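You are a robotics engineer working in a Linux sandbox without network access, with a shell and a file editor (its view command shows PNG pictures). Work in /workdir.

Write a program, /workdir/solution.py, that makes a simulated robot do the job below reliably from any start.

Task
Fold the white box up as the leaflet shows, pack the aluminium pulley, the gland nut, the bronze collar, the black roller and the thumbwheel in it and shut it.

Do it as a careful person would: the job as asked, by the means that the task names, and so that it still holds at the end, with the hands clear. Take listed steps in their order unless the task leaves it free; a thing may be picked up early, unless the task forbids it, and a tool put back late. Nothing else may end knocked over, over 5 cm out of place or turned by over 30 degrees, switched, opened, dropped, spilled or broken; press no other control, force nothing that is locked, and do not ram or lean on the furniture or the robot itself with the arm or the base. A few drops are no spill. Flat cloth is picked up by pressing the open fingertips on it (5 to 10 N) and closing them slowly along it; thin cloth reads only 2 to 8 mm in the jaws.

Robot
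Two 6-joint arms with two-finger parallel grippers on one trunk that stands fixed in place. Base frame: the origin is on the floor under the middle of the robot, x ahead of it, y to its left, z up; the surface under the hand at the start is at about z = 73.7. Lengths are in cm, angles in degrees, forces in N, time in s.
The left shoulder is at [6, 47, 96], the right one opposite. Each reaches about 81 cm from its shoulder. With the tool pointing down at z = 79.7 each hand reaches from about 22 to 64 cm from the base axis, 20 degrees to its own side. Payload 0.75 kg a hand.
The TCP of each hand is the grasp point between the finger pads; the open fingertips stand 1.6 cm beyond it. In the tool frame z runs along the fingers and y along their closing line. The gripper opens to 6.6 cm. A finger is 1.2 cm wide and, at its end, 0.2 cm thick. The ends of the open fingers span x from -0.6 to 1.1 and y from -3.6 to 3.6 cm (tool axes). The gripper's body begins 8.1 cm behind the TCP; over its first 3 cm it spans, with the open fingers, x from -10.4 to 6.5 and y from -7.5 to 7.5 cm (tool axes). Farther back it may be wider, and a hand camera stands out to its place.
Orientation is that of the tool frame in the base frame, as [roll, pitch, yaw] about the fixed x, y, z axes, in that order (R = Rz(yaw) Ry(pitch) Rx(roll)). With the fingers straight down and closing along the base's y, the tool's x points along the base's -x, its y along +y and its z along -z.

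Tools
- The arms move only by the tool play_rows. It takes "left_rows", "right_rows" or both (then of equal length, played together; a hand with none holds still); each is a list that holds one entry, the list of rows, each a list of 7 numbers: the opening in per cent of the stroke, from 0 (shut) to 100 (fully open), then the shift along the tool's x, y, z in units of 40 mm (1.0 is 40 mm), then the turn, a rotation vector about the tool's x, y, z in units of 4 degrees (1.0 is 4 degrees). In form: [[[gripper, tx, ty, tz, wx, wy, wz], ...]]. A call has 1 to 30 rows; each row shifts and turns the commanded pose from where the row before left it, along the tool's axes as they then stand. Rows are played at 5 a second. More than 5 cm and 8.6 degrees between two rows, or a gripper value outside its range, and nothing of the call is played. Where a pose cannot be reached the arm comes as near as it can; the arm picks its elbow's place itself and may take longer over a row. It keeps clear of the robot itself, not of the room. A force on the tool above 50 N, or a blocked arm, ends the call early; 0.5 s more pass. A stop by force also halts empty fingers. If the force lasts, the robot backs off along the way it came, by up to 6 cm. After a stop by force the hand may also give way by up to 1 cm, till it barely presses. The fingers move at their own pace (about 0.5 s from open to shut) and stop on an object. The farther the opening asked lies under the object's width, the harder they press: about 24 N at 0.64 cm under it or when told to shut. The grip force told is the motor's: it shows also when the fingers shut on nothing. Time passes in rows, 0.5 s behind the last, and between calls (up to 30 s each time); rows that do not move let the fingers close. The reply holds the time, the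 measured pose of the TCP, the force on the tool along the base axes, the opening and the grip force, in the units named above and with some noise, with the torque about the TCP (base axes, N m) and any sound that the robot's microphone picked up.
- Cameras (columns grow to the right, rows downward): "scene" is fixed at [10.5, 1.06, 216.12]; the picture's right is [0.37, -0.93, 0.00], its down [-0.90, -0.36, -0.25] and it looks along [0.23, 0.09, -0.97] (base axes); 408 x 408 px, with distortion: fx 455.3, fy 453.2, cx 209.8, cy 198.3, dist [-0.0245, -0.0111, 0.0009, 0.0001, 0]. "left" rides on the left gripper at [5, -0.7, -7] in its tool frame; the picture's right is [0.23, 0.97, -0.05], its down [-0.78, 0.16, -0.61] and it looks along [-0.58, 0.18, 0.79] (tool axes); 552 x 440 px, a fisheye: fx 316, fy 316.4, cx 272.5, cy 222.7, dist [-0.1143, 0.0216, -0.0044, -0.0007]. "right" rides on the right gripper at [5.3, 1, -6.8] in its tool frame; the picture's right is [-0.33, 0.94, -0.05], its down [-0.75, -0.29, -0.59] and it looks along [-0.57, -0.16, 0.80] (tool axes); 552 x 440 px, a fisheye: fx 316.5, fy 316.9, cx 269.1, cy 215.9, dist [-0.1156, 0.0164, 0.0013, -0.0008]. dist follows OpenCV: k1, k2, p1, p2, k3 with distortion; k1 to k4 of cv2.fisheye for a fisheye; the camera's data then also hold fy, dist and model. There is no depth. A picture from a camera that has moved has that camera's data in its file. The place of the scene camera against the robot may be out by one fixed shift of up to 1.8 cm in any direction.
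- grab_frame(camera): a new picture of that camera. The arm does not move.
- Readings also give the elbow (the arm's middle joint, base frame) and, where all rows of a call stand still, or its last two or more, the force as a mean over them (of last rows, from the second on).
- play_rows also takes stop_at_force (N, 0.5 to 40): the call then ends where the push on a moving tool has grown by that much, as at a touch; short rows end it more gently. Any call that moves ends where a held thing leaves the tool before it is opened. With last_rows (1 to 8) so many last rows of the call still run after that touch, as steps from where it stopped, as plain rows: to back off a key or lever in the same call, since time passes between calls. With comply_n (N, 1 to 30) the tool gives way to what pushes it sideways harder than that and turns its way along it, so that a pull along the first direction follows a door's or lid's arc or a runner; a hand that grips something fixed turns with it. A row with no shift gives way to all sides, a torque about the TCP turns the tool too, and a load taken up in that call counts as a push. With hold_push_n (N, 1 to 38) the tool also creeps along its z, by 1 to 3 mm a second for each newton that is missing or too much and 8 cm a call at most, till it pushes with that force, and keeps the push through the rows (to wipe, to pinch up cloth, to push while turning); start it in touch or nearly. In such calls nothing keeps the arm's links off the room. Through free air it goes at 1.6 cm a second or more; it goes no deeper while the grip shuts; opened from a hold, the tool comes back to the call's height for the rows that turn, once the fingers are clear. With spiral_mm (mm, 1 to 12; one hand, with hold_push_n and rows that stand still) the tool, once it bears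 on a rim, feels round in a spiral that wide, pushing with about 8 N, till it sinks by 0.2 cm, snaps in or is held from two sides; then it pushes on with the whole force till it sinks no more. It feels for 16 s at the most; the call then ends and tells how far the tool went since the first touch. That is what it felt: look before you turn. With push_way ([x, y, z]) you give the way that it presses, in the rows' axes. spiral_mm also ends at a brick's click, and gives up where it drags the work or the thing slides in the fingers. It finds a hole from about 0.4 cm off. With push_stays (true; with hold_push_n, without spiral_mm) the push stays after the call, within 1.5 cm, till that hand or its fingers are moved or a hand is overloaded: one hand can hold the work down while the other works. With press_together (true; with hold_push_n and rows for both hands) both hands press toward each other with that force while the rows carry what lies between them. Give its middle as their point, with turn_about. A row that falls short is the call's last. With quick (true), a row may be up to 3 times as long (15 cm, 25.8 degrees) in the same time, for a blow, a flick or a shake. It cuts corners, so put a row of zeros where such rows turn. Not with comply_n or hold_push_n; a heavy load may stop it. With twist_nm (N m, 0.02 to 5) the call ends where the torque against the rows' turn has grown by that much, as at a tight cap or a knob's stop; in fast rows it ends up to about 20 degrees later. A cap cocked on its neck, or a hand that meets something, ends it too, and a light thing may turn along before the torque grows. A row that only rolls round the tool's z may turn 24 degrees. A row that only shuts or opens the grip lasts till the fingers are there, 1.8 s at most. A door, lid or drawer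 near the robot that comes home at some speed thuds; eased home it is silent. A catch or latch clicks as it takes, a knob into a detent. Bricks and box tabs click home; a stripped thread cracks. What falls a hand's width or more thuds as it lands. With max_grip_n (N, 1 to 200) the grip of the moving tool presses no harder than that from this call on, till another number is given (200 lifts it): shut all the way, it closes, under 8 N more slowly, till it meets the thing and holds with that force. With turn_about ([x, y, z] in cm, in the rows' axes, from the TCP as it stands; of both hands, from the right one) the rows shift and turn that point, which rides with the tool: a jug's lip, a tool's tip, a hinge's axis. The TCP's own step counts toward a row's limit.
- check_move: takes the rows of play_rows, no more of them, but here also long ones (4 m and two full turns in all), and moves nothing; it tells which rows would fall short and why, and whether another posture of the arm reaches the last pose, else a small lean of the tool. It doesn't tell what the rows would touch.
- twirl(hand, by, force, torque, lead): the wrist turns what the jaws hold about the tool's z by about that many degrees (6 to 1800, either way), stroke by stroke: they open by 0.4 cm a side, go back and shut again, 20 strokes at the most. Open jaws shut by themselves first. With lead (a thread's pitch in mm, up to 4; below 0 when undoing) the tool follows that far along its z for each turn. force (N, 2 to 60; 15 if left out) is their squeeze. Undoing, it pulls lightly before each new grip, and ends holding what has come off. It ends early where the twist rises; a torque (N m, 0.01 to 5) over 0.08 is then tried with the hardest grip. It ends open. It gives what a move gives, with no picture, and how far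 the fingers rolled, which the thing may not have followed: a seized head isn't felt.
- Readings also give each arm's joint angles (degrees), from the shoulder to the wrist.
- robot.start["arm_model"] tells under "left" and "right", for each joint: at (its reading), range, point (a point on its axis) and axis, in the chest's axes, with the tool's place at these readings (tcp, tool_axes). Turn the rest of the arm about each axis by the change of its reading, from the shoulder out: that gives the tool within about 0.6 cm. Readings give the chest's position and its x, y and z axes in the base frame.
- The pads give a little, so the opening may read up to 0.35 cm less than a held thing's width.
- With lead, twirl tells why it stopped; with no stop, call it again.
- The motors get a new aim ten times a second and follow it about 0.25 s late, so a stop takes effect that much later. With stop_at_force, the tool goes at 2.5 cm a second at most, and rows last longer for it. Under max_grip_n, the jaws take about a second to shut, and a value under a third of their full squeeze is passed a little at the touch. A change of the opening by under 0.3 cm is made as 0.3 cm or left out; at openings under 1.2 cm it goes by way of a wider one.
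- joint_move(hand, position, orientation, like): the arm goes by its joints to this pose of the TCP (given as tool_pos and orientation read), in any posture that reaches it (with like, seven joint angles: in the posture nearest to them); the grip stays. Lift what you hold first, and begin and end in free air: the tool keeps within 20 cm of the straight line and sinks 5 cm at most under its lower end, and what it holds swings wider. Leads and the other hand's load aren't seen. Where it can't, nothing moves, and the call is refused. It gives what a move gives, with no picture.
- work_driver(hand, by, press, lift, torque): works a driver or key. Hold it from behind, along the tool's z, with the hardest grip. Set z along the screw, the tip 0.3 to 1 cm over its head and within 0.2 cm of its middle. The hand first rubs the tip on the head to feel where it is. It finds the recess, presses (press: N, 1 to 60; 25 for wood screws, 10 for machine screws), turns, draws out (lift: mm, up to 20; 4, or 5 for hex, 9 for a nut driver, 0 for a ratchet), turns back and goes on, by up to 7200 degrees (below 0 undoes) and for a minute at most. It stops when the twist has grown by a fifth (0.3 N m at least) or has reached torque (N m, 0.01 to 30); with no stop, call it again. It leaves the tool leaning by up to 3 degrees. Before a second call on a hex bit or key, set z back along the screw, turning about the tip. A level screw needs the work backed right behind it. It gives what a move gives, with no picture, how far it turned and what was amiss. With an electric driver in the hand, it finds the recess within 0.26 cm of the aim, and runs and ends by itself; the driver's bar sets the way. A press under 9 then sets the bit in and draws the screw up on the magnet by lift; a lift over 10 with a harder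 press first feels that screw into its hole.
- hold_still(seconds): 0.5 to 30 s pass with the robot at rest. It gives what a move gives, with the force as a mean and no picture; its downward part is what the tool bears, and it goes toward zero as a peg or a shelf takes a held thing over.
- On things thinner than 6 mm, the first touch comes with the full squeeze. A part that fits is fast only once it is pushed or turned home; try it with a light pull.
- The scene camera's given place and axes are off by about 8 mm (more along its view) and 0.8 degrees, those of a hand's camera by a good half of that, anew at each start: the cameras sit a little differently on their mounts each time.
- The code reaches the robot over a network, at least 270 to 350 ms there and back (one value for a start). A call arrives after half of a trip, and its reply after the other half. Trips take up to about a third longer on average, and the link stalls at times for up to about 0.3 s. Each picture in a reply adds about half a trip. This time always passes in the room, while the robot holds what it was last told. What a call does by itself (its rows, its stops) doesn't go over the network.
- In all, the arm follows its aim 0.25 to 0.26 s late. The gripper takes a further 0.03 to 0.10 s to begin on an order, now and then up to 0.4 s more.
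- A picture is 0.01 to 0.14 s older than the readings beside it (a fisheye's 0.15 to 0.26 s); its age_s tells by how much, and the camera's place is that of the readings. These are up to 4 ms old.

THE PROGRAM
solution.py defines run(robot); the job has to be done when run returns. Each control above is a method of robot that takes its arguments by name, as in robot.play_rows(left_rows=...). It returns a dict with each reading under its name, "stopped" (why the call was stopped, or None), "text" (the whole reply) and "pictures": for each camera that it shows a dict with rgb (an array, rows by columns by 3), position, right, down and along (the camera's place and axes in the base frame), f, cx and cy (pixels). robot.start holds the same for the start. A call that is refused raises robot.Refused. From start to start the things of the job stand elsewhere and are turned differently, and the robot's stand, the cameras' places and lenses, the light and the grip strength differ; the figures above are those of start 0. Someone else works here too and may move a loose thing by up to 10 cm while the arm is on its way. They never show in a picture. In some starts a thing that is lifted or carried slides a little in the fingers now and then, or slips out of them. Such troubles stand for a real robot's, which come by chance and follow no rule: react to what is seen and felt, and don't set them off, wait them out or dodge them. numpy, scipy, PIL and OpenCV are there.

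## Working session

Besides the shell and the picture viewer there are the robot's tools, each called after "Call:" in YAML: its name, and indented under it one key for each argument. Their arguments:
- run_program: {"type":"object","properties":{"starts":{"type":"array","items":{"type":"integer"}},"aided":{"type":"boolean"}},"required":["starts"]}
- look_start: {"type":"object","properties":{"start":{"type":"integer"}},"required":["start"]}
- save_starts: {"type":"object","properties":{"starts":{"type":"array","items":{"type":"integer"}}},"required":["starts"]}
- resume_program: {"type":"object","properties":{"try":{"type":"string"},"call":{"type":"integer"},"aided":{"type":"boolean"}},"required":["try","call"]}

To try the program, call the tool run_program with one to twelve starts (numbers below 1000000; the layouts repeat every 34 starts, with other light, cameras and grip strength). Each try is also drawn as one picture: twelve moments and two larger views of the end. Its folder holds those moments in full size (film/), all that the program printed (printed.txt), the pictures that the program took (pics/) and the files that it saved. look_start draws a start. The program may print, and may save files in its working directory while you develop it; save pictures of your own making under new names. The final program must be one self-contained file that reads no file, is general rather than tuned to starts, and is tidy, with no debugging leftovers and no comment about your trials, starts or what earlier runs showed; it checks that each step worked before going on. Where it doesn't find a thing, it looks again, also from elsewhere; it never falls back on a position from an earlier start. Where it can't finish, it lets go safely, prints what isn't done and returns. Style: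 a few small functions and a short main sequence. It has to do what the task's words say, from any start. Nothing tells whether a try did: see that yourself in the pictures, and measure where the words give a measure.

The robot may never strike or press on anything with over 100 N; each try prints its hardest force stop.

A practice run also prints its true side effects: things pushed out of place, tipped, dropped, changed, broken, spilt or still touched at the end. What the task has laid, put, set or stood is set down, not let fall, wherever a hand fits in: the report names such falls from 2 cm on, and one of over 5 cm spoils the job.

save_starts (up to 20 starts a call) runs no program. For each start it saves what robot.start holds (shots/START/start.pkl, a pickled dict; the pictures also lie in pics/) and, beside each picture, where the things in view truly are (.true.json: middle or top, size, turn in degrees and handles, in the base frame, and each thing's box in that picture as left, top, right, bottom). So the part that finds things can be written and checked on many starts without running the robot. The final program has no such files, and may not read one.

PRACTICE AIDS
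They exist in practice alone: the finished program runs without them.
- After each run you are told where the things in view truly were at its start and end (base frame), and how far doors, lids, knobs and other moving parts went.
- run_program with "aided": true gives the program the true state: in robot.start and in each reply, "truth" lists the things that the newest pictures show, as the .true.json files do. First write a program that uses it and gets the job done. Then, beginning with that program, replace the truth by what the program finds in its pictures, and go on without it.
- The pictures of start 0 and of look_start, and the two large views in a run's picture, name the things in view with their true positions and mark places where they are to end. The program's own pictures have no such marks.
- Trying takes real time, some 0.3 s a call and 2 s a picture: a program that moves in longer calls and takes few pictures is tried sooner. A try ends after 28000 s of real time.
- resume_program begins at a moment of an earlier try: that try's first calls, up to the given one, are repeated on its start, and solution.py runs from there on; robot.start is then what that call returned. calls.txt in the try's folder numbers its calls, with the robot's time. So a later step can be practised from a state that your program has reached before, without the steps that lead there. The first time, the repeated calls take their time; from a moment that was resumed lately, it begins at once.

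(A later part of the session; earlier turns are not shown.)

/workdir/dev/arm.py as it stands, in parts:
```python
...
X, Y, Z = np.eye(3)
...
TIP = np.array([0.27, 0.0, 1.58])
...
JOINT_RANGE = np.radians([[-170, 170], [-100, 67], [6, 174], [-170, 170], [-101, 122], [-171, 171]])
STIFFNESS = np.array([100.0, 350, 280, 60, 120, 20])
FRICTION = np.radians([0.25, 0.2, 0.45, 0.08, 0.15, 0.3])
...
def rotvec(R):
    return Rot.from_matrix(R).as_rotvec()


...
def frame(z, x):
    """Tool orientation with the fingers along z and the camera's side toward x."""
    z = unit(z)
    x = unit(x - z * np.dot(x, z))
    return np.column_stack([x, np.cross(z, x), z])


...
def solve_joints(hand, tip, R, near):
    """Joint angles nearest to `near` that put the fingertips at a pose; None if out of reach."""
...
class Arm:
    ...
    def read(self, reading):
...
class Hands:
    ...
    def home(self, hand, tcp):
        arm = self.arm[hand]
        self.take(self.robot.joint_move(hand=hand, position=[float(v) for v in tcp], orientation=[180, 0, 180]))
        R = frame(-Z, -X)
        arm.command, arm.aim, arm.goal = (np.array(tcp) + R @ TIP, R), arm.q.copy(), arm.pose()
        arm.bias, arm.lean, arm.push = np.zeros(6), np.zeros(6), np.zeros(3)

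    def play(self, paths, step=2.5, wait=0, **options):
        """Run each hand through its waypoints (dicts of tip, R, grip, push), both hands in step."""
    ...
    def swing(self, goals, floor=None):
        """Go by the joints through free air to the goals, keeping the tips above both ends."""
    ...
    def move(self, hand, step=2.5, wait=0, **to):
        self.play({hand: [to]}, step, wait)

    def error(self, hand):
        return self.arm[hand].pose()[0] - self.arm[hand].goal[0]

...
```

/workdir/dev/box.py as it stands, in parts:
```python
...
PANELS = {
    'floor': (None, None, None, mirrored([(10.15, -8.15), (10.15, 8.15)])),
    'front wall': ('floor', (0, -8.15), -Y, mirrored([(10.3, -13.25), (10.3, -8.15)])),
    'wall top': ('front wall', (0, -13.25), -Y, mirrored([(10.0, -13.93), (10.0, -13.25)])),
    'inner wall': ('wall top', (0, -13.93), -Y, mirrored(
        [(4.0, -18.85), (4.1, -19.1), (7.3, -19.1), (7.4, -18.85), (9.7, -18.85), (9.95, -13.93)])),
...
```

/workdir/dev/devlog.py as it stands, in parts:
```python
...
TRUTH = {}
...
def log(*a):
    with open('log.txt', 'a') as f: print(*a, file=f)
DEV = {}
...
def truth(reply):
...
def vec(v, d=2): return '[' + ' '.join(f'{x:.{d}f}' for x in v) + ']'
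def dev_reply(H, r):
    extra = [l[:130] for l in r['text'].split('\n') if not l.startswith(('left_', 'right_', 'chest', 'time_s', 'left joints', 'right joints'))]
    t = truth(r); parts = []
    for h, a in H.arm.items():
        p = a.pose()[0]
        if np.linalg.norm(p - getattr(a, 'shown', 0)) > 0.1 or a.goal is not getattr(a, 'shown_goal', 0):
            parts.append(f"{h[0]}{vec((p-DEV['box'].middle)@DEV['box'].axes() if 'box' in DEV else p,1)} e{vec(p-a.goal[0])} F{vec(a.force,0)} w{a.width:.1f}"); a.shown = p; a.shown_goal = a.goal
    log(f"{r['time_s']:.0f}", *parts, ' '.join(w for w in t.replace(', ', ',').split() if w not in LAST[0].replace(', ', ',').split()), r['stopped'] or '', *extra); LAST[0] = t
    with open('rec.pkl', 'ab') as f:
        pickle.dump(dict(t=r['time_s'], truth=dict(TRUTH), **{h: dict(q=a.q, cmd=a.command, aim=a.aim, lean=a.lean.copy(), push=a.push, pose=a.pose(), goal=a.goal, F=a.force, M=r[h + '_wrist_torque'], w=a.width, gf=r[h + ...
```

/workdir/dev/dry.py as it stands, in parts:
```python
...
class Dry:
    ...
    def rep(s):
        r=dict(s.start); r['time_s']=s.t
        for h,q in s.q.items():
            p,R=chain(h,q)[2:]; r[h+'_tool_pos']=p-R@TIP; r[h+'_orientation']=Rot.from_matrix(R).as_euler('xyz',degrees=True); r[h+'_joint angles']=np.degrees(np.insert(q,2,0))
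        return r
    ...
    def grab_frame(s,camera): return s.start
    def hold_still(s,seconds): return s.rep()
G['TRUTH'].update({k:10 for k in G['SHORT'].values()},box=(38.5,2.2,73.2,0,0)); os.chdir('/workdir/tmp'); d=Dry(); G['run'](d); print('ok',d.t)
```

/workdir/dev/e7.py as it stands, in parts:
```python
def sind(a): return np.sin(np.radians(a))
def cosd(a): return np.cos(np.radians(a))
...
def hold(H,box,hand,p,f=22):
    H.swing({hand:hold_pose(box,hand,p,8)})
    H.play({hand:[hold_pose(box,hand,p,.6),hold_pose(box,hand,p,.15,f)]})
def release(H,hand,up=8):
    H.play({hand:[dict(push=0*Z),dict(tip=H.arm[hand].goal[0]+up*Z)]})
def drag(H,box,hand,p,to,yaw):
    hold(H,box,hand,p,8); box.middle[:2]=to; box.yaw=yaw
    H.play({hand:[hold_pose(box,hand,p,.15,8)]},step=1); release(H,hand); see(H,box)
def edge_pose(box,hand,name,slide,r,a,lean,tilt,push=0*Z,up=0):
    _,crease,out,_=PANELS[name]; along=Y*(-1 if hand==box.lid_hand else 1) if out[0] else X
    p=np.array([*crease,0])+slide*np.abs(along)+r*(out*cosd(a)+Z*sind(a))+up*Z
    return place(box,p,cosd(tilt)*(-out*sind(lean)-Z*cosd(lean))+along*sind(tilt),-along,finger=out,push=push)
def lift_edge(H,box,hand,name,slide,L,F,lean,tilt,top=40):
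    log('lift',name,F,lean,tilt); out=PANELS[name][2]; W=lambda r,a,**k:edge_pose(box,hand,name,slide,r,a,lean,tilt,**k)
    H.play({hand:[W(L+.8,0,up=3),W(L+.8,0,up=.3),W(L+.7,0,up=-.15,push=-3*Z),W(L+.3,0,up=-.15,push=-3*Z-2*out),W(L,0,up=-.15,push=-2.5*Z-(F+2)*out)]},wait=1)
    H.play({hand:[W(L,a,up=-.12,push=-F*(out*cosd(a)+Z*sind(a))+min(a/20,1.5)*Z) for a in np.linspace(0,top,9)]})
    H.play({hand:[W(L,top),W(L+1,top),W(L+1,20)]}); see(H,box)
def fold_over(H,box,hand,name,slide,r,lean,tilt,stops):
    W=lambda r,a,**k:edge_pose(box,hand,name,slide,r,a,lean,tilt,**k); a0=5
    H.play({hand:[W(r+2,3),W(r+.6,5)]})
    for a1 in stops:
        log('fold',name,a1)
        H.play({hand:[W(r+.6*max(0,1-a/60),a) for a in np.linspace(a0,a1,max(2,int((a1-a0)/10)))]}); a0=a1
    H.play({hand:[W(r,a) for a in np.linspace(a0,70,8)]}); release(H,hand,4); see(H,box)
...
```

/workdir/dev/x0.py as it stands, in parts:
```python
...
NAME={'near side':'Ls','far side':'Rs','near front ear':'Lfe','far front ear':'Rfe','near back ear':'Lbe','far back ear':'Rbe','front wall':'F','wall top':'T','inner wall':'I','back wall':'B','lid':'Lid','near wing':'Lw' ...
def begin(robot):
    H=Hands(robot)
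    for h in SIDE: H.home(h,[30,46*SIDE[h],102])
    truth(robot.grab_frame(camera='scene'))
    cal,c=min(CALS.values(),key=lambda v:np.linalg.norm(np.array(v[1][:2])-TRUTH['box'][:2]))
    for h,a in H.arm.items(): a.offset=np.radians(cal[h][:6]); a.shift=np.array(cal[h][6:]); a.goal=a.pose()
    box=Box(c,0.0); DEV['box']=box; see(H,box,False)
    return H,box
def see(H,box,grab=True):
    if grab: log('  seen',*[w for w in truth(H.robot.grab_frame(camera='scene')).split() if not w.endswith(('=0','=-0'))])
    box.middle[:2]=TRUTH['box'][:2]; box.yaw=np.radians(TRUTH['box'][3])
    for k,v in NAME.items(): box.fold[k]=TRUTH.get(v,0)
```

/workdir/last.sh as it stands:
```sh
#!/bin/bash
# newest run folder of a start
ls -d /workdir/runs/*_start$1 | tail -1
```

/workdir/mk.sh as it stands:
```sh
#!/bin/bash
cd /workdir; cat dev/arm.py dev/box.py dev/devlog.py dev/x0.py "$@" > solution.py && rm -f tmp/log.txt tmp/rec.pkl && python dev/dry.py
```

```bash
cd /workdir && tail -n +3 $(./last.sh 10)/log.txt
```

```text
9 l[-0.0 4.5 8.4] e[-0.05 -0.12 0.15] F[-7 5 4] w3.3 r[-13.1 -48.4 26.7] e[-0.04 -0.00 -0.03] F[8 1 4] w6.6 B=-0 Rs=0 Rbe=0 
11 l[0.0 4.4 0.6] e[-0.03 -0.21 0.11] F[-2 2 10] w3.3 F=0 box=(43.4,2.1,73.2,-0.3,0) Lid=-0 B=0 
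13 l[0.4 4.8 0.5] e[0.35 0.17 0.09] F[7 -5 -1] w3.3 T=0 box=(38.7,2.2,73.2,-7.8,0) B=-0 
15 l[0.1 4.6 8.4] e[0.11 -0.05 -0.01] F[-0 -0 -6] w3.3 box=(38.5,2.2,73.2,-8.0,0) Lid=0 
  seen box=(38.5, 2.2, 73.2, -8.0, 0)
18 l[-5.0 -2.4 8.4] e[-0.07 -0.04 0.06] F[-6 8 2] w3.3 Lfe=0 I=0 Rfe=0 box=(38.5,2.2,73.2,-7.9,0) 
21 l[-5.0 -2.4 0.5] e[-0.05 -0.01 0.04] F[-5 6 20] w3.3 box=(38.6,2.0,73.2,-8.1,0) B=0 
26 r[12.8 -4.5 8.7] e[-0.06 0.07 0.02] F[-12 -8 3] w6.6 box=(38.6,2.0,73.2,-8.2,0) 
lift far side 5 6 36
29 r[12.1 -4.6 0.6] e[0.05 -0.03 0.14] F[18 8 -4] w6.6 box=(38.5,1.9,73.2,-8.2,0) Rs=-0 
32 l[-5.1 -2.5 0.5] e[-0.21 -0.12 0.02] F[-5 6 21] w3.3 r[9.7 -4.1 3.4] e[-1.02 0.62 -0.40] F[13 8 -7] w6.6 box=(38.4,1.8,73.2,-8.6,0) Rs=0 
34 r[12.7 -4.6 2.8] e[0.02 -0.04 0.03] F[-12 -8 4] w6.6  
  seen box=(38.4, 1.8, 73.2, -8.6, 0)
lift far side 8 6 36
37 r[12.0 -4.6 0.6] e[-0.05 0.01 0.15] F[19 6 -5] w6.6  
40 l[-5.3 -2.4 0.5] e[-0.45 -0.27 0.04] F[-6 4 20] w3.3 r[8.6 -3.7 3.0] e[-2.11 1.20 -0.81] F[12 9 -6] w6.6 box=(38.2,1.6,73.2,-9.1,0) Rs=-0 
41 r[12.7 -4.6 3.0] e[0.08 -0.05 0.23] F[-13 -7 4] w6.6  
  seen box=(38.2, 1.6, 73.2, -9.1, 0)
lift far side 12 6 36
45 r[11.9 -4.5 0.6] e[-0.09 0.09 0.13] F[19 2 -4] w6.6 box=(38.1,1.6,73.2,-9.1,0) 
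48 l[-5.6 -2.5 0.5] e[-0.96 -0.54 0.03] F[-6 4 21] w3.3 r[7.4 -3.5 2.4] e[-3.20 1.62 -1.36] F[12 10 -7] w6.6 box=(37.7,1.3,73.2,-10.2,0) Rs=0 
50 r[12.7 -4.6 2.9] e[0.09 -0.00 0.14] F[-12 -8 3] w6.6  
  seen box=(37.7, 1.3, 73.2, -10.2, 0)
lift far side 3 6 36
53 r[12.0 -4.6 0.6] e[0.00 0.05 0.14] F[16 7 -4] w6.6 T=-0 
55 r[10.2 -4.2 3.7] e[-0.50 0.47 -0.06] F[12 8 -7] w6.6 I=-0 
57 r[12.7 -4.6 2.8] e[0.08 -0.04 0.07] F[-11 -7 5] w6.6 box=(37.7,1.3,73.2,-10.3,0) 
  seen box=(37.7, 1.3, 73.2, -10.3, 0)
60 r[12.7 -4.5 10.8] e[0.07 0.03 0.05] F[-2 -0 -6] w6.6  
62 r[0.9 -48.0 26.7] e[-19.37 -40.64 15.96] F[8 0 3] w6.6 box=(37.7,1.3,73.2,-10.2,0) 
65 l[-4.6 -2.0 8.5] e[-0.45 -0.33 0.07] F[-0 0 -6] w3.3 r[0.8 -48.1 26.7] e[-0.10 -0.07 -0.03] F[8 0 2] w6.6 box=(38.1,1.4,73.2,-9.8,0) B=-0 
68 l[5.0 -2.5 8.3] e[-0.04 -0.09 0.02] F[-10 10 3] w3.3  
71 l[5.2 -2.4 0.5] e[0.13 0.01 0.05] F[-0 0 19] w3.3 box=(38.2,1.3,73.2,-9.6,0) B=0 
76 r[-13.0 -4.5 8.7] e[-0.06 0.12 0.06] F[-5 -8 4] w6.6  
lift near side 5 6 36
78 r[-12.9 -4.4 7.4] e[-0.82 0.37 6.94] F[1 1 4] w6.6   right hand out of reach, approached as far as the arm can: row 2 (row 2: the arm would meet the robot's body; short by 1.7 cm and 
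80 r[-12.8 -4.6 10.1] e[-1.95 0.34 6.32] F[-2 0 -5] w6.6  
82 r[-15.5 -4.5 10.1] e[-2.83 0.64 7.37] F[2 0 2] w6.6   right hand out of reach, approached as far as the arm can: row 4 (row 4: the arm would meet the robot's body; short by 0.8 cm and 
  seen box=(38.2, 1.3, 73.2, -9.6, 0)
lift near side 8 6 36
84 r[-15.1 -4.1 8.8] e[-2.99 0.98 8.37] F[-2 -5 5] w6.6   right hand out of reach, approached as far as the arm can: row 4 (row 4: the arm would meet the robot's body; short by 0.8 cm and 
87 r[-15.3 -4.1 11.5] e[-4.29 1.26 7.72] F[-1 -1 -7] w6.6  
89 r[-18.8 -4.1 11.0] e[-5.93 1.56 8.24] F[2 2 5] w6.6  
  seen box=(38.2, 1.3, 73.2, -9.6, 0)
lift near side 12 6 36
91 r[-18.8 -3.7 10.7] e[-6.55 2.00 10.27] F[-2 -7 5] w6.6   right hand out of reach, approached as far as the arm can: row 3 (row 3: the arm would meet the robot's body; short by 1.2 cm and 
94 r[-19.1 -3.7 13.1] e[-8.06 2.23 9.28] F[-1 -0 -6] w6.6 box=(38.3,1.3,73.2,-9.6,0) 
96 r[-23.6 -3.9 12.6] e[-10.66 2.49 9.92] F[2 1 4] w6.6  
  seen box=(38.3, 1.3, 73.2, -9.6, 0)
lift near side 3 6 36
98 r[-23.8 -3.3 10.9] e[-11.37 3.23 10.40] F[-2 1 4] w6.6   right hand out of reach, approached as far as the arm can: row 4 (row 4: the arm would meet the robot's body; short by 0.5 cm and 
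101 r[-23.3 -3.3 13.8] e[-12.10 3.38 10.00] F[-2 -0 -7] w6.6  
102 r[-25.8 -4.0 13.0] e[-12.86 2.81 10.27] F[1 2 4] w6.6  
  seen box=(38.3, 1.3, 73.2, -9.6, 0)
105 r[-25.8 -3.8 20.6] e[-12.87 2.98 9.89] F[1 -0 -5] w6.6  
108 r[-0.3 -48.1 26.7] e[4.88 -44.98 15.98] F[6 0 2] w6.6  
110 l[4.4 -2.6 8.4] e[-0.04 -0.02 -0.03] F[-1 -0 -6] w3.3 r[-0.4 -48.2 26.7] e[-0.03 -0.04 0.00] F[8 1 3] w6.6 box=(38.3,1.2,73.2,-9.6,0) B=-0 
113 l[-16.3 42.3 26.7] e[-12.97 47.70 18.21] F[6 -1 3] w3.3 box=(38.3,1.2,73.2,-9.7,0) 
  seen box=(38.3, 1.2, 73.2, -9.7, 0)
```

```bash
cd /workdir && python - <<'EOF'
s=open('dev/e7.py').read(); s=s[:s.index('def run')]
open('dev/p0.py','w').write(s)
s=open('dev/devlog.py').read()
s=s.replace("    log(f\"{r['time_s']:.0f}\"","    if not DEV.get('quiet') or extra or r['stopped']: log(f\"{r['time_s']:.0f}\"")
open('dev/devlog.py','w').write(s)
EOF
cat >> dev/dry.py <<'EOF'
EOF
sed -i 's/    def grab_frame(s,camera): return s.start/    def grab_frame(s,camera): return s.start\n    def check_move(s,**k): return s.rep()/' dev/dry.py
cat > dev/e8.py <<'EOF'
import copy
def trial(H,box,hand,name,slide,L,F,lean,tilt,down,angles):
    out=PANELS[name][2]; W=lambda r,a,**k:edge_pose(box,hand,name,slide,r,a,lean,tilt,**k); arm=H.arm[hand]; z=-.15+.19*sind(lean)
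    H.play({hand:[W(L+.8,0,up=1.5),W(L+.8,0,up=.3),W(L+.7,0,up=z,push=-down*Z)]}); e0=H.error(hand)[2]
    H.play({hand:[W(L+.3,0,up=z,push=-down*Z-2*out),W(L,0,up=z,push=-down*Z-(F+2)*out)]}); e1=H.error(hand); F1=arm.force; res=[]
    for a in angles:
        H.play({hand:[W(L,a,up=z,push=-F*(out*cosd(a)+Z*sind(a)))]}); res.append(f"{a}:{TRUTH[NAME[name]]:.1f}({H.error(hand)[2]:.2f})")
        if a>5 and TRUTH[NAME[name]]<1: break
    log(name,'F',F,'lean',lean,'tilt',tilt,'down',down,f'e0 {e0:.2f}',vec(e1),vec(F1,0),*res)
    H.play({hand:[W(L,a),W(L+1,a)]}); see(H,box,False)
def probe(H,hand,R,x,y):
    arm=copy.deepcopy(H.arm[hand]); p0,R0=arm.command; tcp0=p0-R0@TIP; tcp=np.array([x,y,100.])-R@TIP
    rows=[[arm.grip,*((tcp-tcp0)@R0/4),*(np.degrees(rotvec(R0.T@R))/4)]]+[[arm.grip,*(-Z@R/4),0,0,0]]*28
    t=H.robot.check_move(**{hand+'_rows':[[[float(v) for v in r] for r in rows]]})['text']
    with open('probe.txt','a') as f: print(hand,arm.grip,x,y,R.round(3).tolist(),t,file=f)
def run(robot):
    H,box=begin(robot); L,F=box.lid_hand,box.front_hand; DEV['quiet']=1
    for g in (0,100):
        H.move(F,grip=g)
        for R in (frame(-Z,-X),frame(-Z,-Y),frame([0,.6,-.8],-Y)):
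            for x in (20,22,24,25,26,27,28): probe(H,F,R,x,-8)
    drag(H,box,L,(0,7),(46.5,box.middle[1]-2),0)
    name='near side'; hold(H,box,L,(7,-3),28)
    H.swing({F:edge_pose(box,F,name,-5,6,0,0,0,up=8)}); robot.grab_frame(camera=F)
    for lean,tilt in ((0,0),(10,0),(22,0),(22,25)):
        for f,down in ((4,5),(8,5),(13,5),(8,10)):
            trial(H,box,F,name,-5,5.12,f,lean,tilt,down,(0,4,8,12,15))
    for f in (8,13,18):
        trial(H,box,F,name,-5,5.12,f,22,0,8,(10,20,30,40))
        if box.fold[name]>8:
            DEV['quiet']=0; fold_over(H,box,F,name,-5,4.1,6,36,(45,90,130,155)); break
    release(H,F); H.home(F,[30,-46,102]); release(H,L); H.home(L,[30,46,102]); see(H,box)
EOF
./mk.sh dev/p0.py dev/e8.py
```

```text
jump 144 right [ 65.  29. 110.   3.  14. -27.] [ 62.  31. 113.  54.   9. -80.]
jump 144 right [ 62.  31. 113.  54.   9. -80.] [  59.   32.  116.  105.   14. -131.]
ok 153
```

Call:
run_program:
  starts: [10]
  aided: true

```text
start 10: the program crashed; ended at 34 s after 53 calls; force stops 0; side effects: none; picture: runs/015_start10/film.png
truly, at the start (base frame, cm): white box middle [43.3, 2.2, 73.2], turned 0.0 degrees; aluminium pulley middle [31.8, 33.6, 74.0], turned -11.0 degrees; white box inside top [43.3, 2.4, 73.4], turned 0.0 degrees; gland nut middle [35.7, -20.8, 74.0], turned 179.0 degrees; bronze collar middle [32.6, 43.3, 74.1], turned -45.0 degrees; black roller middle [51.7, -25.6, 74.0], turned 5.0 degrees; thumbwheel middle [51.8, -33.1, 73.9], turned -58.0 degrees; white box left front ear middle [30.5, -8.5, 73.2], turned to -0.0 degrees (shut 90.0, open 0.0); white box wall top middle [43.2, -11.4, 73.2], turned to -0.0 degrees (shut 90.0, open 0.0); white box inner wall middle [43.2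, -14.2, 73.2], turned to -0.0 degrees (shut 90.0, open 0.0); white box front wall middle [43.2, -8.5, 73.2], turned to -0.0 degrees (shut 90.0, open 0.0); white box left side middle [30.6, 2.3, 73.2], turned to 0.0 degrees (shut 90.0, open 0.0); white box left back ear middle [30.7, 13.0, 73.2], turned to 0.0 degrees (shut 90.0, open 0.0); white box left lid wing middle [31.8, 23.5, 73.2], turned to 0.0 degrees (shut 90.0, open 0.0); white box back wall middle [43.4, 12.9, 73.2], turned to -0.0 degrees (shut 90.0, open 0.0); white box lid middle [43.4, 23.1, 73.2], turned to 0.0 degrees (shut 90.0, open 0.0)
truly, at the end (base frame, cm): white box middle [46.5, 0.0, 73.2], turned 0.0 degrees; aluminium pulley middle [31.8, 33.6, 74.0], turned -11.0 degrees; white box inside top [46.5, 0.2, 73.4], turned 0.0 degrees; gland nut middle [35.7, -20.8, 74.0], turned 179.0 degrees; bronze collar middle [32.6, 43.3, 74.1], turned -45.0 degrees; black roller middle [51.7, -25.6, 74.0], turned 5.0 degrees; thumbwheel middle [51.8, -33.1, 73.9], turned -58.0 degrees; white box right side middle [59.2, 0.1, 73.2], turned to 0.0 degrees (shut 90.0, open 0.0); white box right front ear middle [59.2, -10.7, 73.2], turned to -0.0 degrees (shut 90.0, open 0.0); white box front wall middle [46.5, -10.7, 73.2], turned to 0.0 degrees (shut 90.0, open 0.0); white box wall top middle [46.6, -13.6, 73.2], turned to -0.0 degrees (shut 90.0, open 0.0); white box right back ear middle [59.2, 10.8, 73.2], turned to 0.0 degrees (shut 90.0, open 0.0); white box back wall middle [46.5, 10.8, 73.2], turned to -0.0 degrees (shut 90.0, open 0.0); white box inner wall middle [46.6, -16.4, 73.2], turned to -0.0 degrees (shut 90.0, open 0.0); white box left side middle [33.8, 0.0, 73.2], turned to 0.0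 degrees (shut 90.0, open 0.0); white box left front ear middle [33.8, -10.7, 73.2], turned to 0.0 degrees (shut 90.0, open 0.0)
truly, parts that move: white box left front ear turns from 90 (shut) to 0 (open) degrees: -0 at the start, -0 to -0 on the way, 0 at the end; white box wall top turns from 90 (shut) to 0 (open) degrees: -0 at the start, -0 to -0 on the way, -0 at the end; white box inner wall turns from 90 (shut) to 0 (open) degrees: -0 at the start, -0 to -0 on the way, -0 at the end; white box front wall turns from 90 (shut) to 0 (open) degrees: -0 at the start, -0 to -0 on the way, 0 at the end; white box left side turns from 90 (shut) to 0 (open) degrees: 0 at the start, 0 to 0 on the way, 0 at the end; white box left back ear turns from 90 (shut) to 0 (open) degrees: 0 at the start, 0 to 0 on the way, 0 at the end; white box left lid wing turns from 90 (shut) to 0 (open) degrees: 0 at the start, 0 to 0 on the way, 0 at the end; white box back wall turns from 90 (shut) to 0 (open) degrees: -0 at the start, -0 to -0 on the way, -0 at the end
Traceback (most recent call last):
  File "solution.py", line 371, in run
    name='near side'; hold(H,box,L,(7,-3),28)
                      ~~~~^^^^^^^^^^^^^^^^^^^
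  File "solution.py", line 327, in hold
    H.play({hand:[hold_pose(box,hand,p,.6),hold_pose(box,hand,p,.15,f)]})
    ~~~~~~^^^^^^^^^^^^^^^^^^^^^^^^^^^^^^^^^^^^^^^^^^^^^^^^^^^^^^^^^^^^^^^
  File "solution.py", line 164, in play
    rows[h] += self.arm[h].rows_to(p + t * shift, R @ rotmat(t * spin), grip, push + t * more)
               ~~~~~~~~~~~~~~~~~~~^^^^^^^^^^^^^^^^^^^^^^^^^^^^^^^^^^^^^^^^^^^^^^^^^^^^^^^^^^^^
  File "solution.py", line 113, in rows_to
    q = self.joints_for(tip, R)
  File "solution.py", line 108, in joints_for
    raise Stuck(f'the {self.hand} hand cannot reach {np.round(tip, 1)}')
<run_path>.Stuck: the left hand cannot reach [53.5 -3.4 79.1]
```

```bash
cd /workdir && tail -n +3 $(./last.sh 10)/log.txt | cut -c1-260; head -3 $(./last.sh 10)/probe.txt | cut -c1-700
```

```text
  seen box=(46.5, 0.0, 73.2, 0.1, 0)
right 0 20 -8 [[-1.0, 0.0, -0.0], [0.0, 1.0, -0.0], [0.0, -0.0, -1.0]] right hand would fall short: row 24, 25, 26, 27, 28, 29 (row 24: the arm would meet the robot's body; short by 0.6 cm and 0.0 degrees; no clear posture reaches the last pose from here; it does with the tool turned by [0.0, 30.0, 0.0] degrees about the base axes)
right 0 22 -8 [[-1.0, 0.0, -0.0], [0.0, 1.0, -0.0], [0.0, -0.0, -1.0]] right hand would fall short: row 27, 28, 29 (row 27: the arm would meet the robot's body; short by 1.1 cm and 0.0 degrees; no clear posture reaches the last pose from here; it does with the tool turned by [0.0, 15.0, 0.0] degrees about the base axes)
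right 0 24 -8 [[-1.0, 0.0, -0.0], [0.0, 1.0, -0.0], [0.0, -0.0, -1.0]] right hand would fall short: row 29 (row 29: the arm would meet the robot's body; short by 0.6 cm and 0.0 degrees; another posture of the arm reaches the last pose)
```

```bash
cd /workdir && python - <<'EOF'
import re,glob
for l in open(sorted(glob.glob('runs/*_start10'))[-1]+'/probe.txt'):
    if not l.startswith('right '): continue
    m=re.search(r'\(row (\d+): ([^;]*); short by ([\d.]+)',l); w=l.split()
    if w[2]=='20': print('\n',w[1],l[l.index('[['):l.index(']]')],end=' ')
    print(w[2],(round(101-int(m[1])+float(m[3]),1),m[2][-4:]) if m else '-',end='; ')
EOF
sed -i "s/    box.middle\[:2\]=TRUTH/    if DEV.get('dry'):\n        box.fold.update({k:max(v,10) for k,v in box.fold.items()}); return\n    box.middle[:2]=TRUTH/" dev/x0.py
sed -i "s/box=(38.5,2.2,73.2,0,0));/box=(43.3,2.2,73.2,0,0)); G['DEV']['dry']=1;/" dev/dry.py
python - <<'EOF'
s=open('dev/e8.py').read()
a=s.index('    for g in (0,100)'); b=s.index('    drag(H')
s=s[:a]+s[b:]
s=s.replace("(7,-3),28","(1,-1),28").replace("box.middle[1]-2","box.middle[1]").replace("name,-5,","name,-4,")
open('dev/e8.py','w').write(s)
EOF
./mk.sh dev/p0.py dev/e8.py
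```

```text
 0 [[-1.0, 0.0, -0.0], [0.0, 1.0, -0.0], [0.0, -0.0, -1.0 20 (77.6, 'body'); 22 (75.1, 'body'); 24 (72.6, 'body'); 25 -; 26 -; 27 -; 28 -; 
 0 [[0.0, -1.0, -0.0], [-1.0, 0.0, -0.0], [0.0, 0.0, -1.0 20 (78.5, 'body'); 22 (74.9, 'body'); 24 (74.9, 'body'); 25 (74.9, 'body'); 26 -; 27 -; 28 -; 
 0 [[0.0, -1.0, 0.0], [-0.8, 0.0, 0.6], [-0.6, -0.0, -0.8 20 (80.5, 'body'); 22 (77.5, 'body'); 24 (77.4, 'body'); 25 (77.2, 'body'); 26 -; 27 -; 28 -; 
 100 [[-1.0, 0.0, -0.0], [0.0, 1.0, -0.0], [0.0, -0.0, -1.0 20 (77.6, 'body'); 22 (75.1, 'body'); 24 (72.6, 'body'); 25 -; 26 -; 27 -; 28 -; 
 100 [[0.0, -1.0, -0.0], [-1.0, 0.0, -0.0], [0.0, 0.0, -1.0 20 (83.8, 'body'); 22 (81.7, 'body'); 24 (74.9, 'body'); 25 (74.9, 'body'); 26 -; 27 -; 28 -; 
 100 [[0.0, -1.0, 0.0], [-0.8, 0.0, 0.6], [-0.6, -0.0, -0.8 20 (84.2, 'body'); 22 (82.6, 'body'); 24 (77.4, 'body'); 25 (77.2, 'body'); 26 -; 27 -; 28 -; jump 142 right [ 57.  35.  97.  12.  19. -42.] [ 54.  38. 100.  42.  16. -72.]
jump 142 right [ 54.  38. 100.  42.  16. -72.] [  52.   39.  103.   74.   18. -105.]
ok 151
```

Call:
run_program:
  starts: [10]
  aided: true

```text
start 10: the program ran to its end; ended at 208 s after 146 calls; force stops 0; side effects: none; picture: runs/016_start10/film.png
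truly, at the start (base frame, cm): white box middle [43.3, 2.2, 73.2], turned 0.0 degrees; aluminium pulley middle [31.8, 33.6, 74.0], turned -11.0 degrees; white box inside top [43.3, 2.4, 73.4], turned 0.0 degrees; gland nut middle [35.7, -20.8, 74.0], turned 179.0 degrees; bronze collar middle [32.6, 43.3, 74.1], turned -45.0 degrees; black roller middle [51.7, -25.6, 74.0], turned 5.0 degrees; thumbwheel middle [51.8, -33.1, 73.9], turned -58.0 degrees; white box left front ear middle [30.5, -8.5, 73.2], turned to -0.0 degrees (shut 90.0, open 0.0); white box wall top middle [43.2, -11.4, 73.2], turned to -0.0 degrees (shut 90.0, open 0.0); white box inner wall middle [43.2, -14.2, 73.2], turned to -0.0 degrees (shut 90.0, open 0.0); white box front wall middle [43.2, -8.5, 73.2], turned to -0.0 degrees (shut 90.0, open 0.0); white box left side middle [30.6, 2.3, 73.2], turned to 0.0 degrees (shut 90.0, open 0.0); white box left back ear middle [30.7, 13.0, 73.2], turned to 0.0 degrees (shut 90.0, open 0.0); white box left lid wing middle [31.8, 23.5, 73.2], turned to 0.0 degrees (shut 90.0, open 0.0); white box back wall middle [43.4, 12.9, 73.2], turned to -0.0 degrees (shut 90.0, open 0.0); white box lid middle [43.4, 23.1, 73.2], turned to 0.0 degrees (shut 90.0, open 0.0)
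truly, at the end (base frame, cm): white box middle [48.4, 2.1, 73.2], turned 12.0 degrees; aluminium pulley middle [31.7, 33.6, 74.0], turned -12.0 degrees; white box inside top [48.3, 2.2, 73.4], turned 12.0 degrees; gland nut middle [35.7, -20.8, 74.0], turned 179.0 degrees; bronze collar middle [32.6, 43.3, 74.1], turned -45.0 degrees; black roller middle [51.7, -25.6, 74.0], turned 5.0 degrees; thumbwheel middle [51.8, -33.1, 73.9], turned -58.0 degrees; white box lid flap middle [42.2, 32.1, 73.2], turned to -0.0 degrees (shut 90.0, open 0.0); white box left lid wing middle [32.7, 20.6, 73.2], turned to 0.0 degrees (shut 90.0, open 0.0); white box lid middle [44.2, 22.6, 73.2], turned to 0.0 degrees (shut 90.0, open 0.0); white box right lid wing middle [55.6, 25.2, 73.2], turned to 0.0 degrees (shut 90.0, open 0.0)
truly, parts that move: white box left front ear turns from 90 (shut) to 0 (open) degrees: -0 at the start, -0 to 0.1 on the way, 0.1 at the end; white box wall top turns from 90 (shut) to 0 (open) degrees: -0 at the start, -0 to -0 on the way, -0 at the end; white box inner wall turns from 90 (shut) to 0 (open) degrees: -0 at the start, -0 to -0 on the way, -0 at the end; white box front wall turns from 90 (shut) to 0 (open) degrees: -0 at the start, -0 to -0 on the way, 0 at the end; white box left side turns from 90 (shut) to 0 (open) degrees: 0 at the start, 0 to 9.4 on the way, 0 at the end; white box left back ear turns from 90 (shut) to 0 (open) degrees: 0 at the start, 0 to 0.1 on the way, 0.1 at the end; white box left lid wing turns from 90 (shut) to 0 (open) degrees: 0 at the start, 0 to 0 on the way, 0 at the end; white box back wall turns from 90 (shut) to 0 (open) degrees: -0 at the start, -0 to -0 on the way, -0 at the end
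```

```bash
cd /workdir && tail -n +3 $(./last.sh 10)/log.txt | cut -c1-220
```

```text
  seen box=(46.3, 1.9, 73.2, -0.1, 0)
near side F 4 lean 0 tilt 0 down 5 e0 0.29 [0.37 0.02 0.25] [-12 -11 9] 0:0.0(0.25) 4:0.0(0.31) 8:0.0(0.34)
near side F 8 lean 0 tilt 0 down 5 e0 0.26 [0.44 0.06 0.23] [-16 -13 9] 0:0.0(0.23) 4:-0.0(0.44) 8:-0.0(0.36)
near side F 13 lean 0 tilt 0 down 5 e0 0.28 [1.05 -0.20 0.21] [-18 -11 7] 0:0.1(0.22) 4:0.5(0.18) 8:0.5(0.58)
near side F 8 lean 0 tilt 0 down 10 e0 0.27 [0.05 0.08 0.26] [-17 -11 13] 0:0.5(0.26) 4:0.5(-0.08) 8:0.4(0.16)
near side F 4 lean 10 tilt 0 down 5 e0 -0.02 [-0.34 0.10 -0.01] [-10 -6 8] 0:0.4(-0.03) 4:1.3(-0.27) 8:4.7(-0.30) 12:0.7(-0.04)
near side F 8 lean 10 tilt 0 down 5 e0 -0.01 [0.08 -0.03 -0.00] [-15 -11 7] 0:0.7(-0.00) 4:1.7(-0.28) 8:4.1(-0.43) 12:7.3(-0.50) 15:9.4(-0.56)
near side F 13 lean 10 tilt 0 down 5 e0 -0.02 [0.76 -0.32 0.03] [-15 -10 5] 0:0.0(0.04) 4:1.1(-0.23) 8:5.0(-0.19) 12:0.4(0.26)
near side F 8 lean 10 tilt 0 down 10 e0 -0.05 [0.03 -0.01 -0.00] [-15 -12 12] 0:0.4(-0.00) 4:0.4(-0.36) 8:3.4(-0.45) 12:7.1(-0.48) 15:0.2(0.15)
near side F 4 lean 22 tilt 0 down 5 e0 -0.03 [0.04 0.03 -0.01] [-11 -11 5] 0:0.2(-0.02) 4:1.3(-0.28) 8:4.6(-0.32) 12:0.4(0.18)
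near side F 8 lean 22 tilt 0 down 5 e0 -0.02 [0.13 0.03 -0.02] [-14 -12 6] 0:0.4(-0.01) 4:1.6(-0.25) 8:3.9(-0.40) 12:0.3(-0.06)
near side F 13 lean 22 tilt 0 down 5 e0 -0.02 [0.19 0.03 -0.01] [-19 -14 7] 0:0.4(0.06) 4:1.7(-0.18) 8:5.2(-0.23) 12:7.2(-0.42) 15:0.0(0.24)
near side F 8 lean 22 tilt 0 down 10 e0 -0.05 [0.00 0.05 -0.04] [-14 -11 12] 0:0.0(-0.04) 4:0.5(-0.35) 8:3.6(-0.41) 12:6.7(-0.51) 15:0.1(-0.37)
near side F 4 lean 22 tilt 25 down 5 e0 0.05 [-0.05 0.25 0.05] [-12 -9 9] 0:0.0(0.04) 4:1.9(-0.13) 8:1.3(0.12) 12:1.3(0.10) 15:1.3(0.15)
near side F 8 lean 22 tilt 25 down 5 e0 0.03 [0.07 0.09 0.03] [-13 -10 9] 0:1.1(0.02) 4:2.0(-0.23) 8:5.1(-0.31) 12:8.3(-0.41) 15:9.0(-0.59)
near side F 13 lean 22 tilt 25 down 5 e0 0.04 [0.34 0.02 0.05] [-16 -8 7] 0:0.0(0.03) 4:0.6(-0.27) 8:3.3(-0.37) 12:6.7(-0.44) 15:9.0(-0.50)
near side F 8 lean 22 tilt 25 down 10 e0 0.00 [-0.01 0.17 0.02] [-13 -10 14] 0:0.0(0.01) 4:0.9(-0.24) 8:2.5(-0.48) 12:5.6(-0.54) 15:7.4(-0.63)
near side F 8 lean 22 tilt 0 down 8 e0 -0.03 [0.06 0.20 -0.00] [-14 -11 10] 10:5.6(-0.43) 20:0.0(0.14)
near side F 13 lean 22 tilt 0 down 8 e0 -0.06 [0.07 0.09 -0.02] [-20 -14 10] 10:0.9(0.33)
near side F 18 lean 22 tilt 0 down 8 e0 -0.04 [0.79 -0.02 0.02] [-15 -4 9] 10:0.0(0.67)
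  seen box=(48.4, 2.1, 73.2, 11.5, 0)
```

```bash
cd /workdir && cat > tmp/rec.py <<'EOF'
import pickle,glob,numpy as np
exec(open('/workdir/dev/arm.py').read())
np.set_printoptions(precision=2,suppress=True,linewidth=200)
def load(p):
    out=[];f=open(p,'rb')
    while True:
        try: out.append(pickle.load(f))
        except EOFError: return out
EOF
python - <<'EOF'
exec(open('/workdir/tmp/rec.py').read())
R=load('/workdir/runs/016_start10/rec.pkl')
for r in R[33:56]+R[77:85]+R[108:116]:
    a=r['right']; qc=solve_joints('right',*a['cmd'],a['q'])
    print(round(r['t']),r['truth']['Ls'],a['F'],np.degrees(qc-a['q']),a['pose'][0]-a['goal'][0],a['push'].round(),a['w'],r['truth']['box'][0],r['truth']['box'][3])
EOF
```

```text
61 0.4 [-5.1 -7.7  8.8] [-0.3  -0.21 -0.63 -0.11 -0.73  0.27] [-0.2  -0.02 -0.02] [ 0.  0. -5.] 6.6 47.9 3.0
63 0.4 [-9.8 -6.5  8.2] [-2.13 -0.2  -1.18 -0.62 -0.31 -0.2 ] [-0.34  0.1  -0.01] [ 6.  0. -5.] 6.6 47.9 3.0
64 0.4 [-11.8 -13.4   2.7] [-1.18 -0.83 -0.92 -0.56 -0.38  0.07] [ 0.07  0.01 -0.03] [4. 0. 0.] 6.6 47.9 3.1
65 1.3 [-3.6 -0.4 -6. ] [-1.19 -2.75 -0.75 -0.5  -0.26 -0.06] [ 0.08  0.02 -0.27] [ 4.  0. -0.] 6.6 47.9 3.1
66 4.7 [-0.6  4.5 -8.4] [-1.24 -2.7  -0.83 -0.47 -0.24 -0.22] [ 0.01  0.01 -0.3 ] [ 4.  0. -1.] 6.6 47.9 3.1
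67 0.7 [-0.2 -0.2 -6.3] [-0.   -2.42 -0.83 -0.16  0.11 -0.34] [ 1.15 -0.5  -0.04] [ 4.  0. -1.] 6.6 47.9 3.1
68 0.7 [ 7.  13.4 -5.3] [ 0.07 -2.39  0.37  0.1  -0.27  0.28] [0.04 0.28 0.04] [0. 0. 0.] 6.6 47.9 3.1
70 0.7 [-3.  -4.   6.3] [-0.37 -0.27 -0.55  0.21 -0.07  0.14] [ 0.03  0.17 -0.01] [ 0.  0. -5.] 6.6 47.9 3.0
71 0.7 [-14.9 -11.4   7.3] [-2.67 -0.31 -1.28 -1.09 -0.26 -0.15] [ 0.08 -0.03 -0.  ] [10.  1. -5.] 6.6 47.9 3.1
72 0.7 [-11.4  -8.1   5.1] [-2.19 -0.97 -0.93 -0.96 -0.87 -0.15] [ 0.09 -0.03 -0.  ] [8. 0. 0.] 6.6 47.9 3.1
73 1.7 [-7.8 -1.7 -7.5] [-2.18 -2.91 -0.7  -0.94 -0.77 -0.25] [ 0.1  -0.03 -0.28] [ 8.  0. -1.] 6.6 47.9 3.1
74 4.1 [-7.2 -0.2 -7.8] [-2.22 -3.03 -0.64 -0.91 -0.76 -0.3 ] [ 0.04 -0.04 -0.43] [ 8.  0. -1.] 6.6 47.9 3.1
75 7.3 [-4.5  4.7 -9.3] [-2.23 -2.99 -0.74 -0.81 -0.54 -0.28] [ 0.02 -0.04 -0.5 ] [ 8.  0. -2.] 6.6 47.9 3.1
76 9.4 [-5.5  3.9 -9.4] [-2.28 -2.96 -0.85 -0.74 -0.41 -0.41] [-0.05 -0.04 -0.56] [ 8.  0. -2.] 6.6 47.9 3.1
78 -0.0 [ 8.  13.  -6.3] [ 0.23 -2.54  0.68 -0.2  -0.51  0.56] [0.12 0.27 0.02] [0. 0. 0.] 6.6 47.9 3.1
80 0.0 [ -6.5 -12.7   8.9] [-0.25 -0.28 -0.49 -0.06 -0.73  0.32] [-0.12 -0.   -0.02] [ 0.  0. -5.] 6.6 47.9 3.1
81 0.0 [-15.3 -10.4   5.4] [-3.27 -0.56 -1.17 -1.42 -0.58 -0.  ] [ 0.76 -0.32  0.03] [15.  1. -5.] 6.6 48.4 4.9
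83 0.0 [-12.9  -8.4   4.8] [-2.78 -1.04 -1.18 -1.19 -0.7  -0.01] [ 0.79 -0.32  0.04] [13.  1.  0.] 6.6 48.4 5.0
84 1.1 [-6.4  3.1 -7.6] [-2.75 -2.89 -1.02 -1.14 -0.61 -0.01] [ 0.79 -0.35 -0.23] [13.  1. -1.] 6.6 48.4 5.0
85 5.0 [-1.8 11.4 -9.3] [-2.65 -2.77 -0.98 -1.01 -0.17  0.06] [ 0.95 -0.26 -0.19] [13.  1. -2.] 6.6 48.6 5.0
86 0.4 [ 0.1 -2.  -6.1] [ 0.22 -2.27 -0.91 -0.41  0.06  0.13] [ 3.4  -1.72  0.26] [13.  1. -3.] 6.6 48.6 5.2
88 0.4 [ 7.6 13.1 -4.3] [ 0.13 -2.25  0.05 -0.02  0.19  0.15] [0.05 0.28 0.02] [0. 0. 0.] 6.6 48.6 5.1
90 0.4 [-3.2 -5.6 10.5] [-0.1   0.13 -0.21 -0.14 -0.36  0.01] [ 0.07 -0.01 -0.05] [  0.   0. -10.] 6.6 48.5 5.1
117 0.3 [ -7.2 -13.1   8. ] [-0.36 -0.37 -0.2  -0.14 -0.69  0.34] [-0.04  0.13 -0.02] [ 0.  0. -5.] 6.6 48.5 5.3
119 0.3 [-18.9 -13.7   7.3] [-3.73 -0.71 -0.77 -1.71 -0.77 -0.01] [ 0.19  0.03 -0.01] [15.  1. -5.] 6.6 48.5 5.3
120 0.4 [-10.3  -3.5   3.3] [-2.99 -1.2  -0.79 -1.18 -0.56 -0.03] [0.57 0.01 0.06] [13.  1.  0.] 6.6 48.9 6.1
121 1.7 [-7.   4.4 -7.9] [-2.97 -2.96 -0.63 -1.03 -0.38 -0.12] [ 0.58 -0.01 -0.18] [13.  1. -1.] 6.6 48.9 6.1
122 5.2 [-7.2  4.5 -8.4] [-2.98 -2.91 -0.7  -0.87 -0.3  -0.2 ] [ 0.56 -0.01 -0.23] [13.  1. -2.] 6.6 48.9 6.4
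124 7.2 [-3.6  9.2 -8.9] [-2.98 -2.98 -0.76 -0.71 -0.05 -0.37] [ 0.51 -0.02 -0.42] [13.  1. -3.] 6.6 48.9 6.4
124 0.0 [ 0.3 -1.5 -6.2] [ 0.08 -2.35 -0.51 -0.38 -0.21 -0.26] [ 3.05 -1.53  0.24] [13.  1. -3.] 6.6 48.9 6.1
126 0.0 [ 6.6 13.1 -5. ] [ 0.02 -2.4   0.58 -0.26 -0.54  0.35] [-0.05  0.34  0.04] [0. 0. 0.] 6.6 48.9 6.1
156 -0.0 [ 7.   8.  -7.1] [ 0.21 -2.16  0.54  0.73 -0.57 -0.87] [0.17 0.24 0.06] [0. 0. 0.] 6.6 48.8 6.5
158 0.0 [-9.4 -9.7 13. ] [-0.23 -0.06 -0.4   0.06 -0.48  0.03] [0.04 0.05 0.04] [ 0.  0. -5.] 6.6 48.7 6.5
160 -0.0 [-15.8  -8.    7. ] [-3.47 -0.57 -0.94 -0.27 -1.25 -0.3 ] [0.34 0.02 0.05] [15.  2. -5.] 6.6 49.0 7.1
161 0.0 [-14.   -8.7   5.3] [-2.97 -1.03 -1.06  0.65 -1.41 -1.23] [0.41 0.   0.03] [13.  1.  0.] 6.6 49.0 7.3
162 0.6 [-4.4  5.3 -9. ] [-2.94 -2.81 -0.63  0.42 -0.99 -0.85] [ 0.44 -0.03 -0.27] [13.  1. -1.] 6.6 49.1 7.3
163 3.3 [-2.5  5.1 -9.4] [-2.92 -2.84 -0.64  0.11 -0.84 -0.53] [ 0.43 -0.04 -0.37] [13.  1. -2.] 6.6 49.1 7.3
164 6.7 [-7.3  1.3 -9.7] [-2.93 -2.81 -0.89  0.27 -0.69 -0.75] [ 0.38 -0.04 -0.44] [13.  1. -3.] 6.6 49.1 7.3
165 9.0 [ -3.6   5.9 -10.2] [-2.92 -2.79 -0.92  0.38 -0.47 -0.87] [ 0.36 -0.06 -0.5 ] [12.  1. -3.] 6.6 49.1 7.3
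```

```bash
cd /workdir
sed -i 's/STIFFNESS = np.array(\[100.0, 350, 280, 60, 120, 20\])/STIFFNESS = np.array([80.0, 350, 280, 65, 120, 20])/' dev/arm.py
python - <<'EOF'
s=open('dev/p0.py').read()
a=s.index('def lift_edge'); b=s.index('def fold_over')
s=s[:a]+'''def lift_edge(H,box,hand,name,slide,L,F,lean,tilt,top=45):
    log('lift',name,F,lean,tilt); out=PANELS[name][2]; W=lambda r,a,**k:edge_pose(box,hand,name,slide,r,a,lean,tilt,**k)
    other=OTHER[hand]; press=H.arm[other].push*Z
    def both(path): H.play({hand:path,other:[dict(push=press-w['push']*[.85,.85,0]) for w in path]})
    both([W(L+.8,0,up=3),W(L+.8,0,up=.3),W(L+.7,0,up=-.12,push=-4*Z),W(L+.3,0,up=-.12,push=-4*Z-2*out),W(L,0,up=-.12,push=-4*Z-F*out)])
    both([W(L,a,up=-.1,push=-np.interp(a,[20,top],[F,F*.5])*(out*cosd(a)+Z*sind(a))+np.interp(a,[0,10,20,40],[0,4,4,2])*Z) for a in np.linspace(0,top,10)])
    both([W(L,top),W(L+1,top),W(L+1,20)]); see(H,box)
OTHER={'left':'right','right':'left'}
'''+s[b:]
open('dev/p0.py','w').write(s)
EOF
cat > dev/e9.py <<'EOF'
def run(robot):
    H,box=begin(robot); L,F=box.lid_hand,box.front_hand
    for name,s,lean,cx in (('far side',1,12,37),('near side',-1,12,43)):
        drag(H,box,L,(0,7),(cx,box.middle[1]),0)
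        hold(H,box,L,(-5*s,-3),28)
        H.swing({F:edge_pose(box,F,name,-4,6,0,lean,30,up=8)}); robot.grab_frame(camera=F)
        for f in (15,19,23):
            lift_edge(H,box,F,name,-4,5.12,f,lean,30); truth(robot.grab_frame(camera=F)); see(H,box,False)
            if box.fold[name]>8: break
        else: release(H,F); H.home(F,[30,-46,102]); release(H,L); continue
        fold_over(H,box,F,name,-4,4.1,lean,30,(45,90,130,150,160))
        H.home(F,[30,-46,102]); release(H,L)
    H.home(L,[30,46,102]); see(H,box)
EOF
./mk.sh dev/p0.py dev/e9.py
```

```text
Traceback (most recent call last):
  File "/workdir/dev/dry.py", line 24, in <module>
    G['TRUTH'].update({k:10 for k in G['SHORT'].values()},box=(43.3,2.2,73.2,0,0)); G['DEV']['dry']=1; os.chdir('/workdir/tmp'); d=Dry(); G['run'](d); print('ok',d.t)
                                                                                                                                          ~~~~~~~~^^^
  File "/workdir/solution.py", line 361, in run
    lift_edge(H,box,F,name,-4,5.12,f,lean,30); truth(robot.grab_frame(camera=F)); see(H,box,False)
    ~~~~~~~~~^^^^^^^^^^^^^^^^^^^^^^^^^^^^^^^^
  File "/workdir/solution.py", line 343, in lift_edge
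    both([W(L+.8,0,up=3),W(L+.8,0,up=.3),W(L+.7,0,up=-.12,push=-4*Z),W(L+.3,0,up=-.12,push=-4*Z-2*out),W(L,0,up=-.12,push=-4*Z-F*out)])
    ~~~~^^^^^^^^^^^^^^^^^^^^^^^^^^^^^^^^^^^^^^^^^^^^^^^^^^^^^^^^^^^^^^^^^^^^^^^^^^^^^^^^^^^^^^^^^^^^^^^^^^^^^^^^^^^^^^^^^^^^^^^^^^^^^^^
  File "/workdir/solution.py", line 342, in both
    def both(path): H.play({hand:path,other:[dict(push=press-w['push']*[.85,.85,0]) for w in path]})
                    ~~~~~~^^^^^^^^^^^^^^^^^^^^^^^^^^^^^^^^^^^^^^^^^^^^^^^^^^^^^^^^^^^^^^^^^^^^^^^^^^
  File "/workdir/solution.py", line 164, in play
    rows[h] += self.arm[h].rows_to(p + t * shift, R @ rotmat(t * spin), grip, push + t * more)
               ~~~~~~~~~~~~~~~~~~~^^^^^^^^^^^^^^^^^^^^^^^^^^^^^^^^^^^^^^^^^^^^^^^^^^^^^^^^^^^^
  File "/workdir/solution.py", line 113, in rows_to
    q = self.joints_for(tip, R)
  File "/workdir/solution.py", line 108, in joints_for
    raise Stuck(f'the {self.hand} hand cannot reach {np.round(tip, 1)}')
<run_path>.Stuck: the right hand cannot reach [49.9 -1.4 77.1]
```

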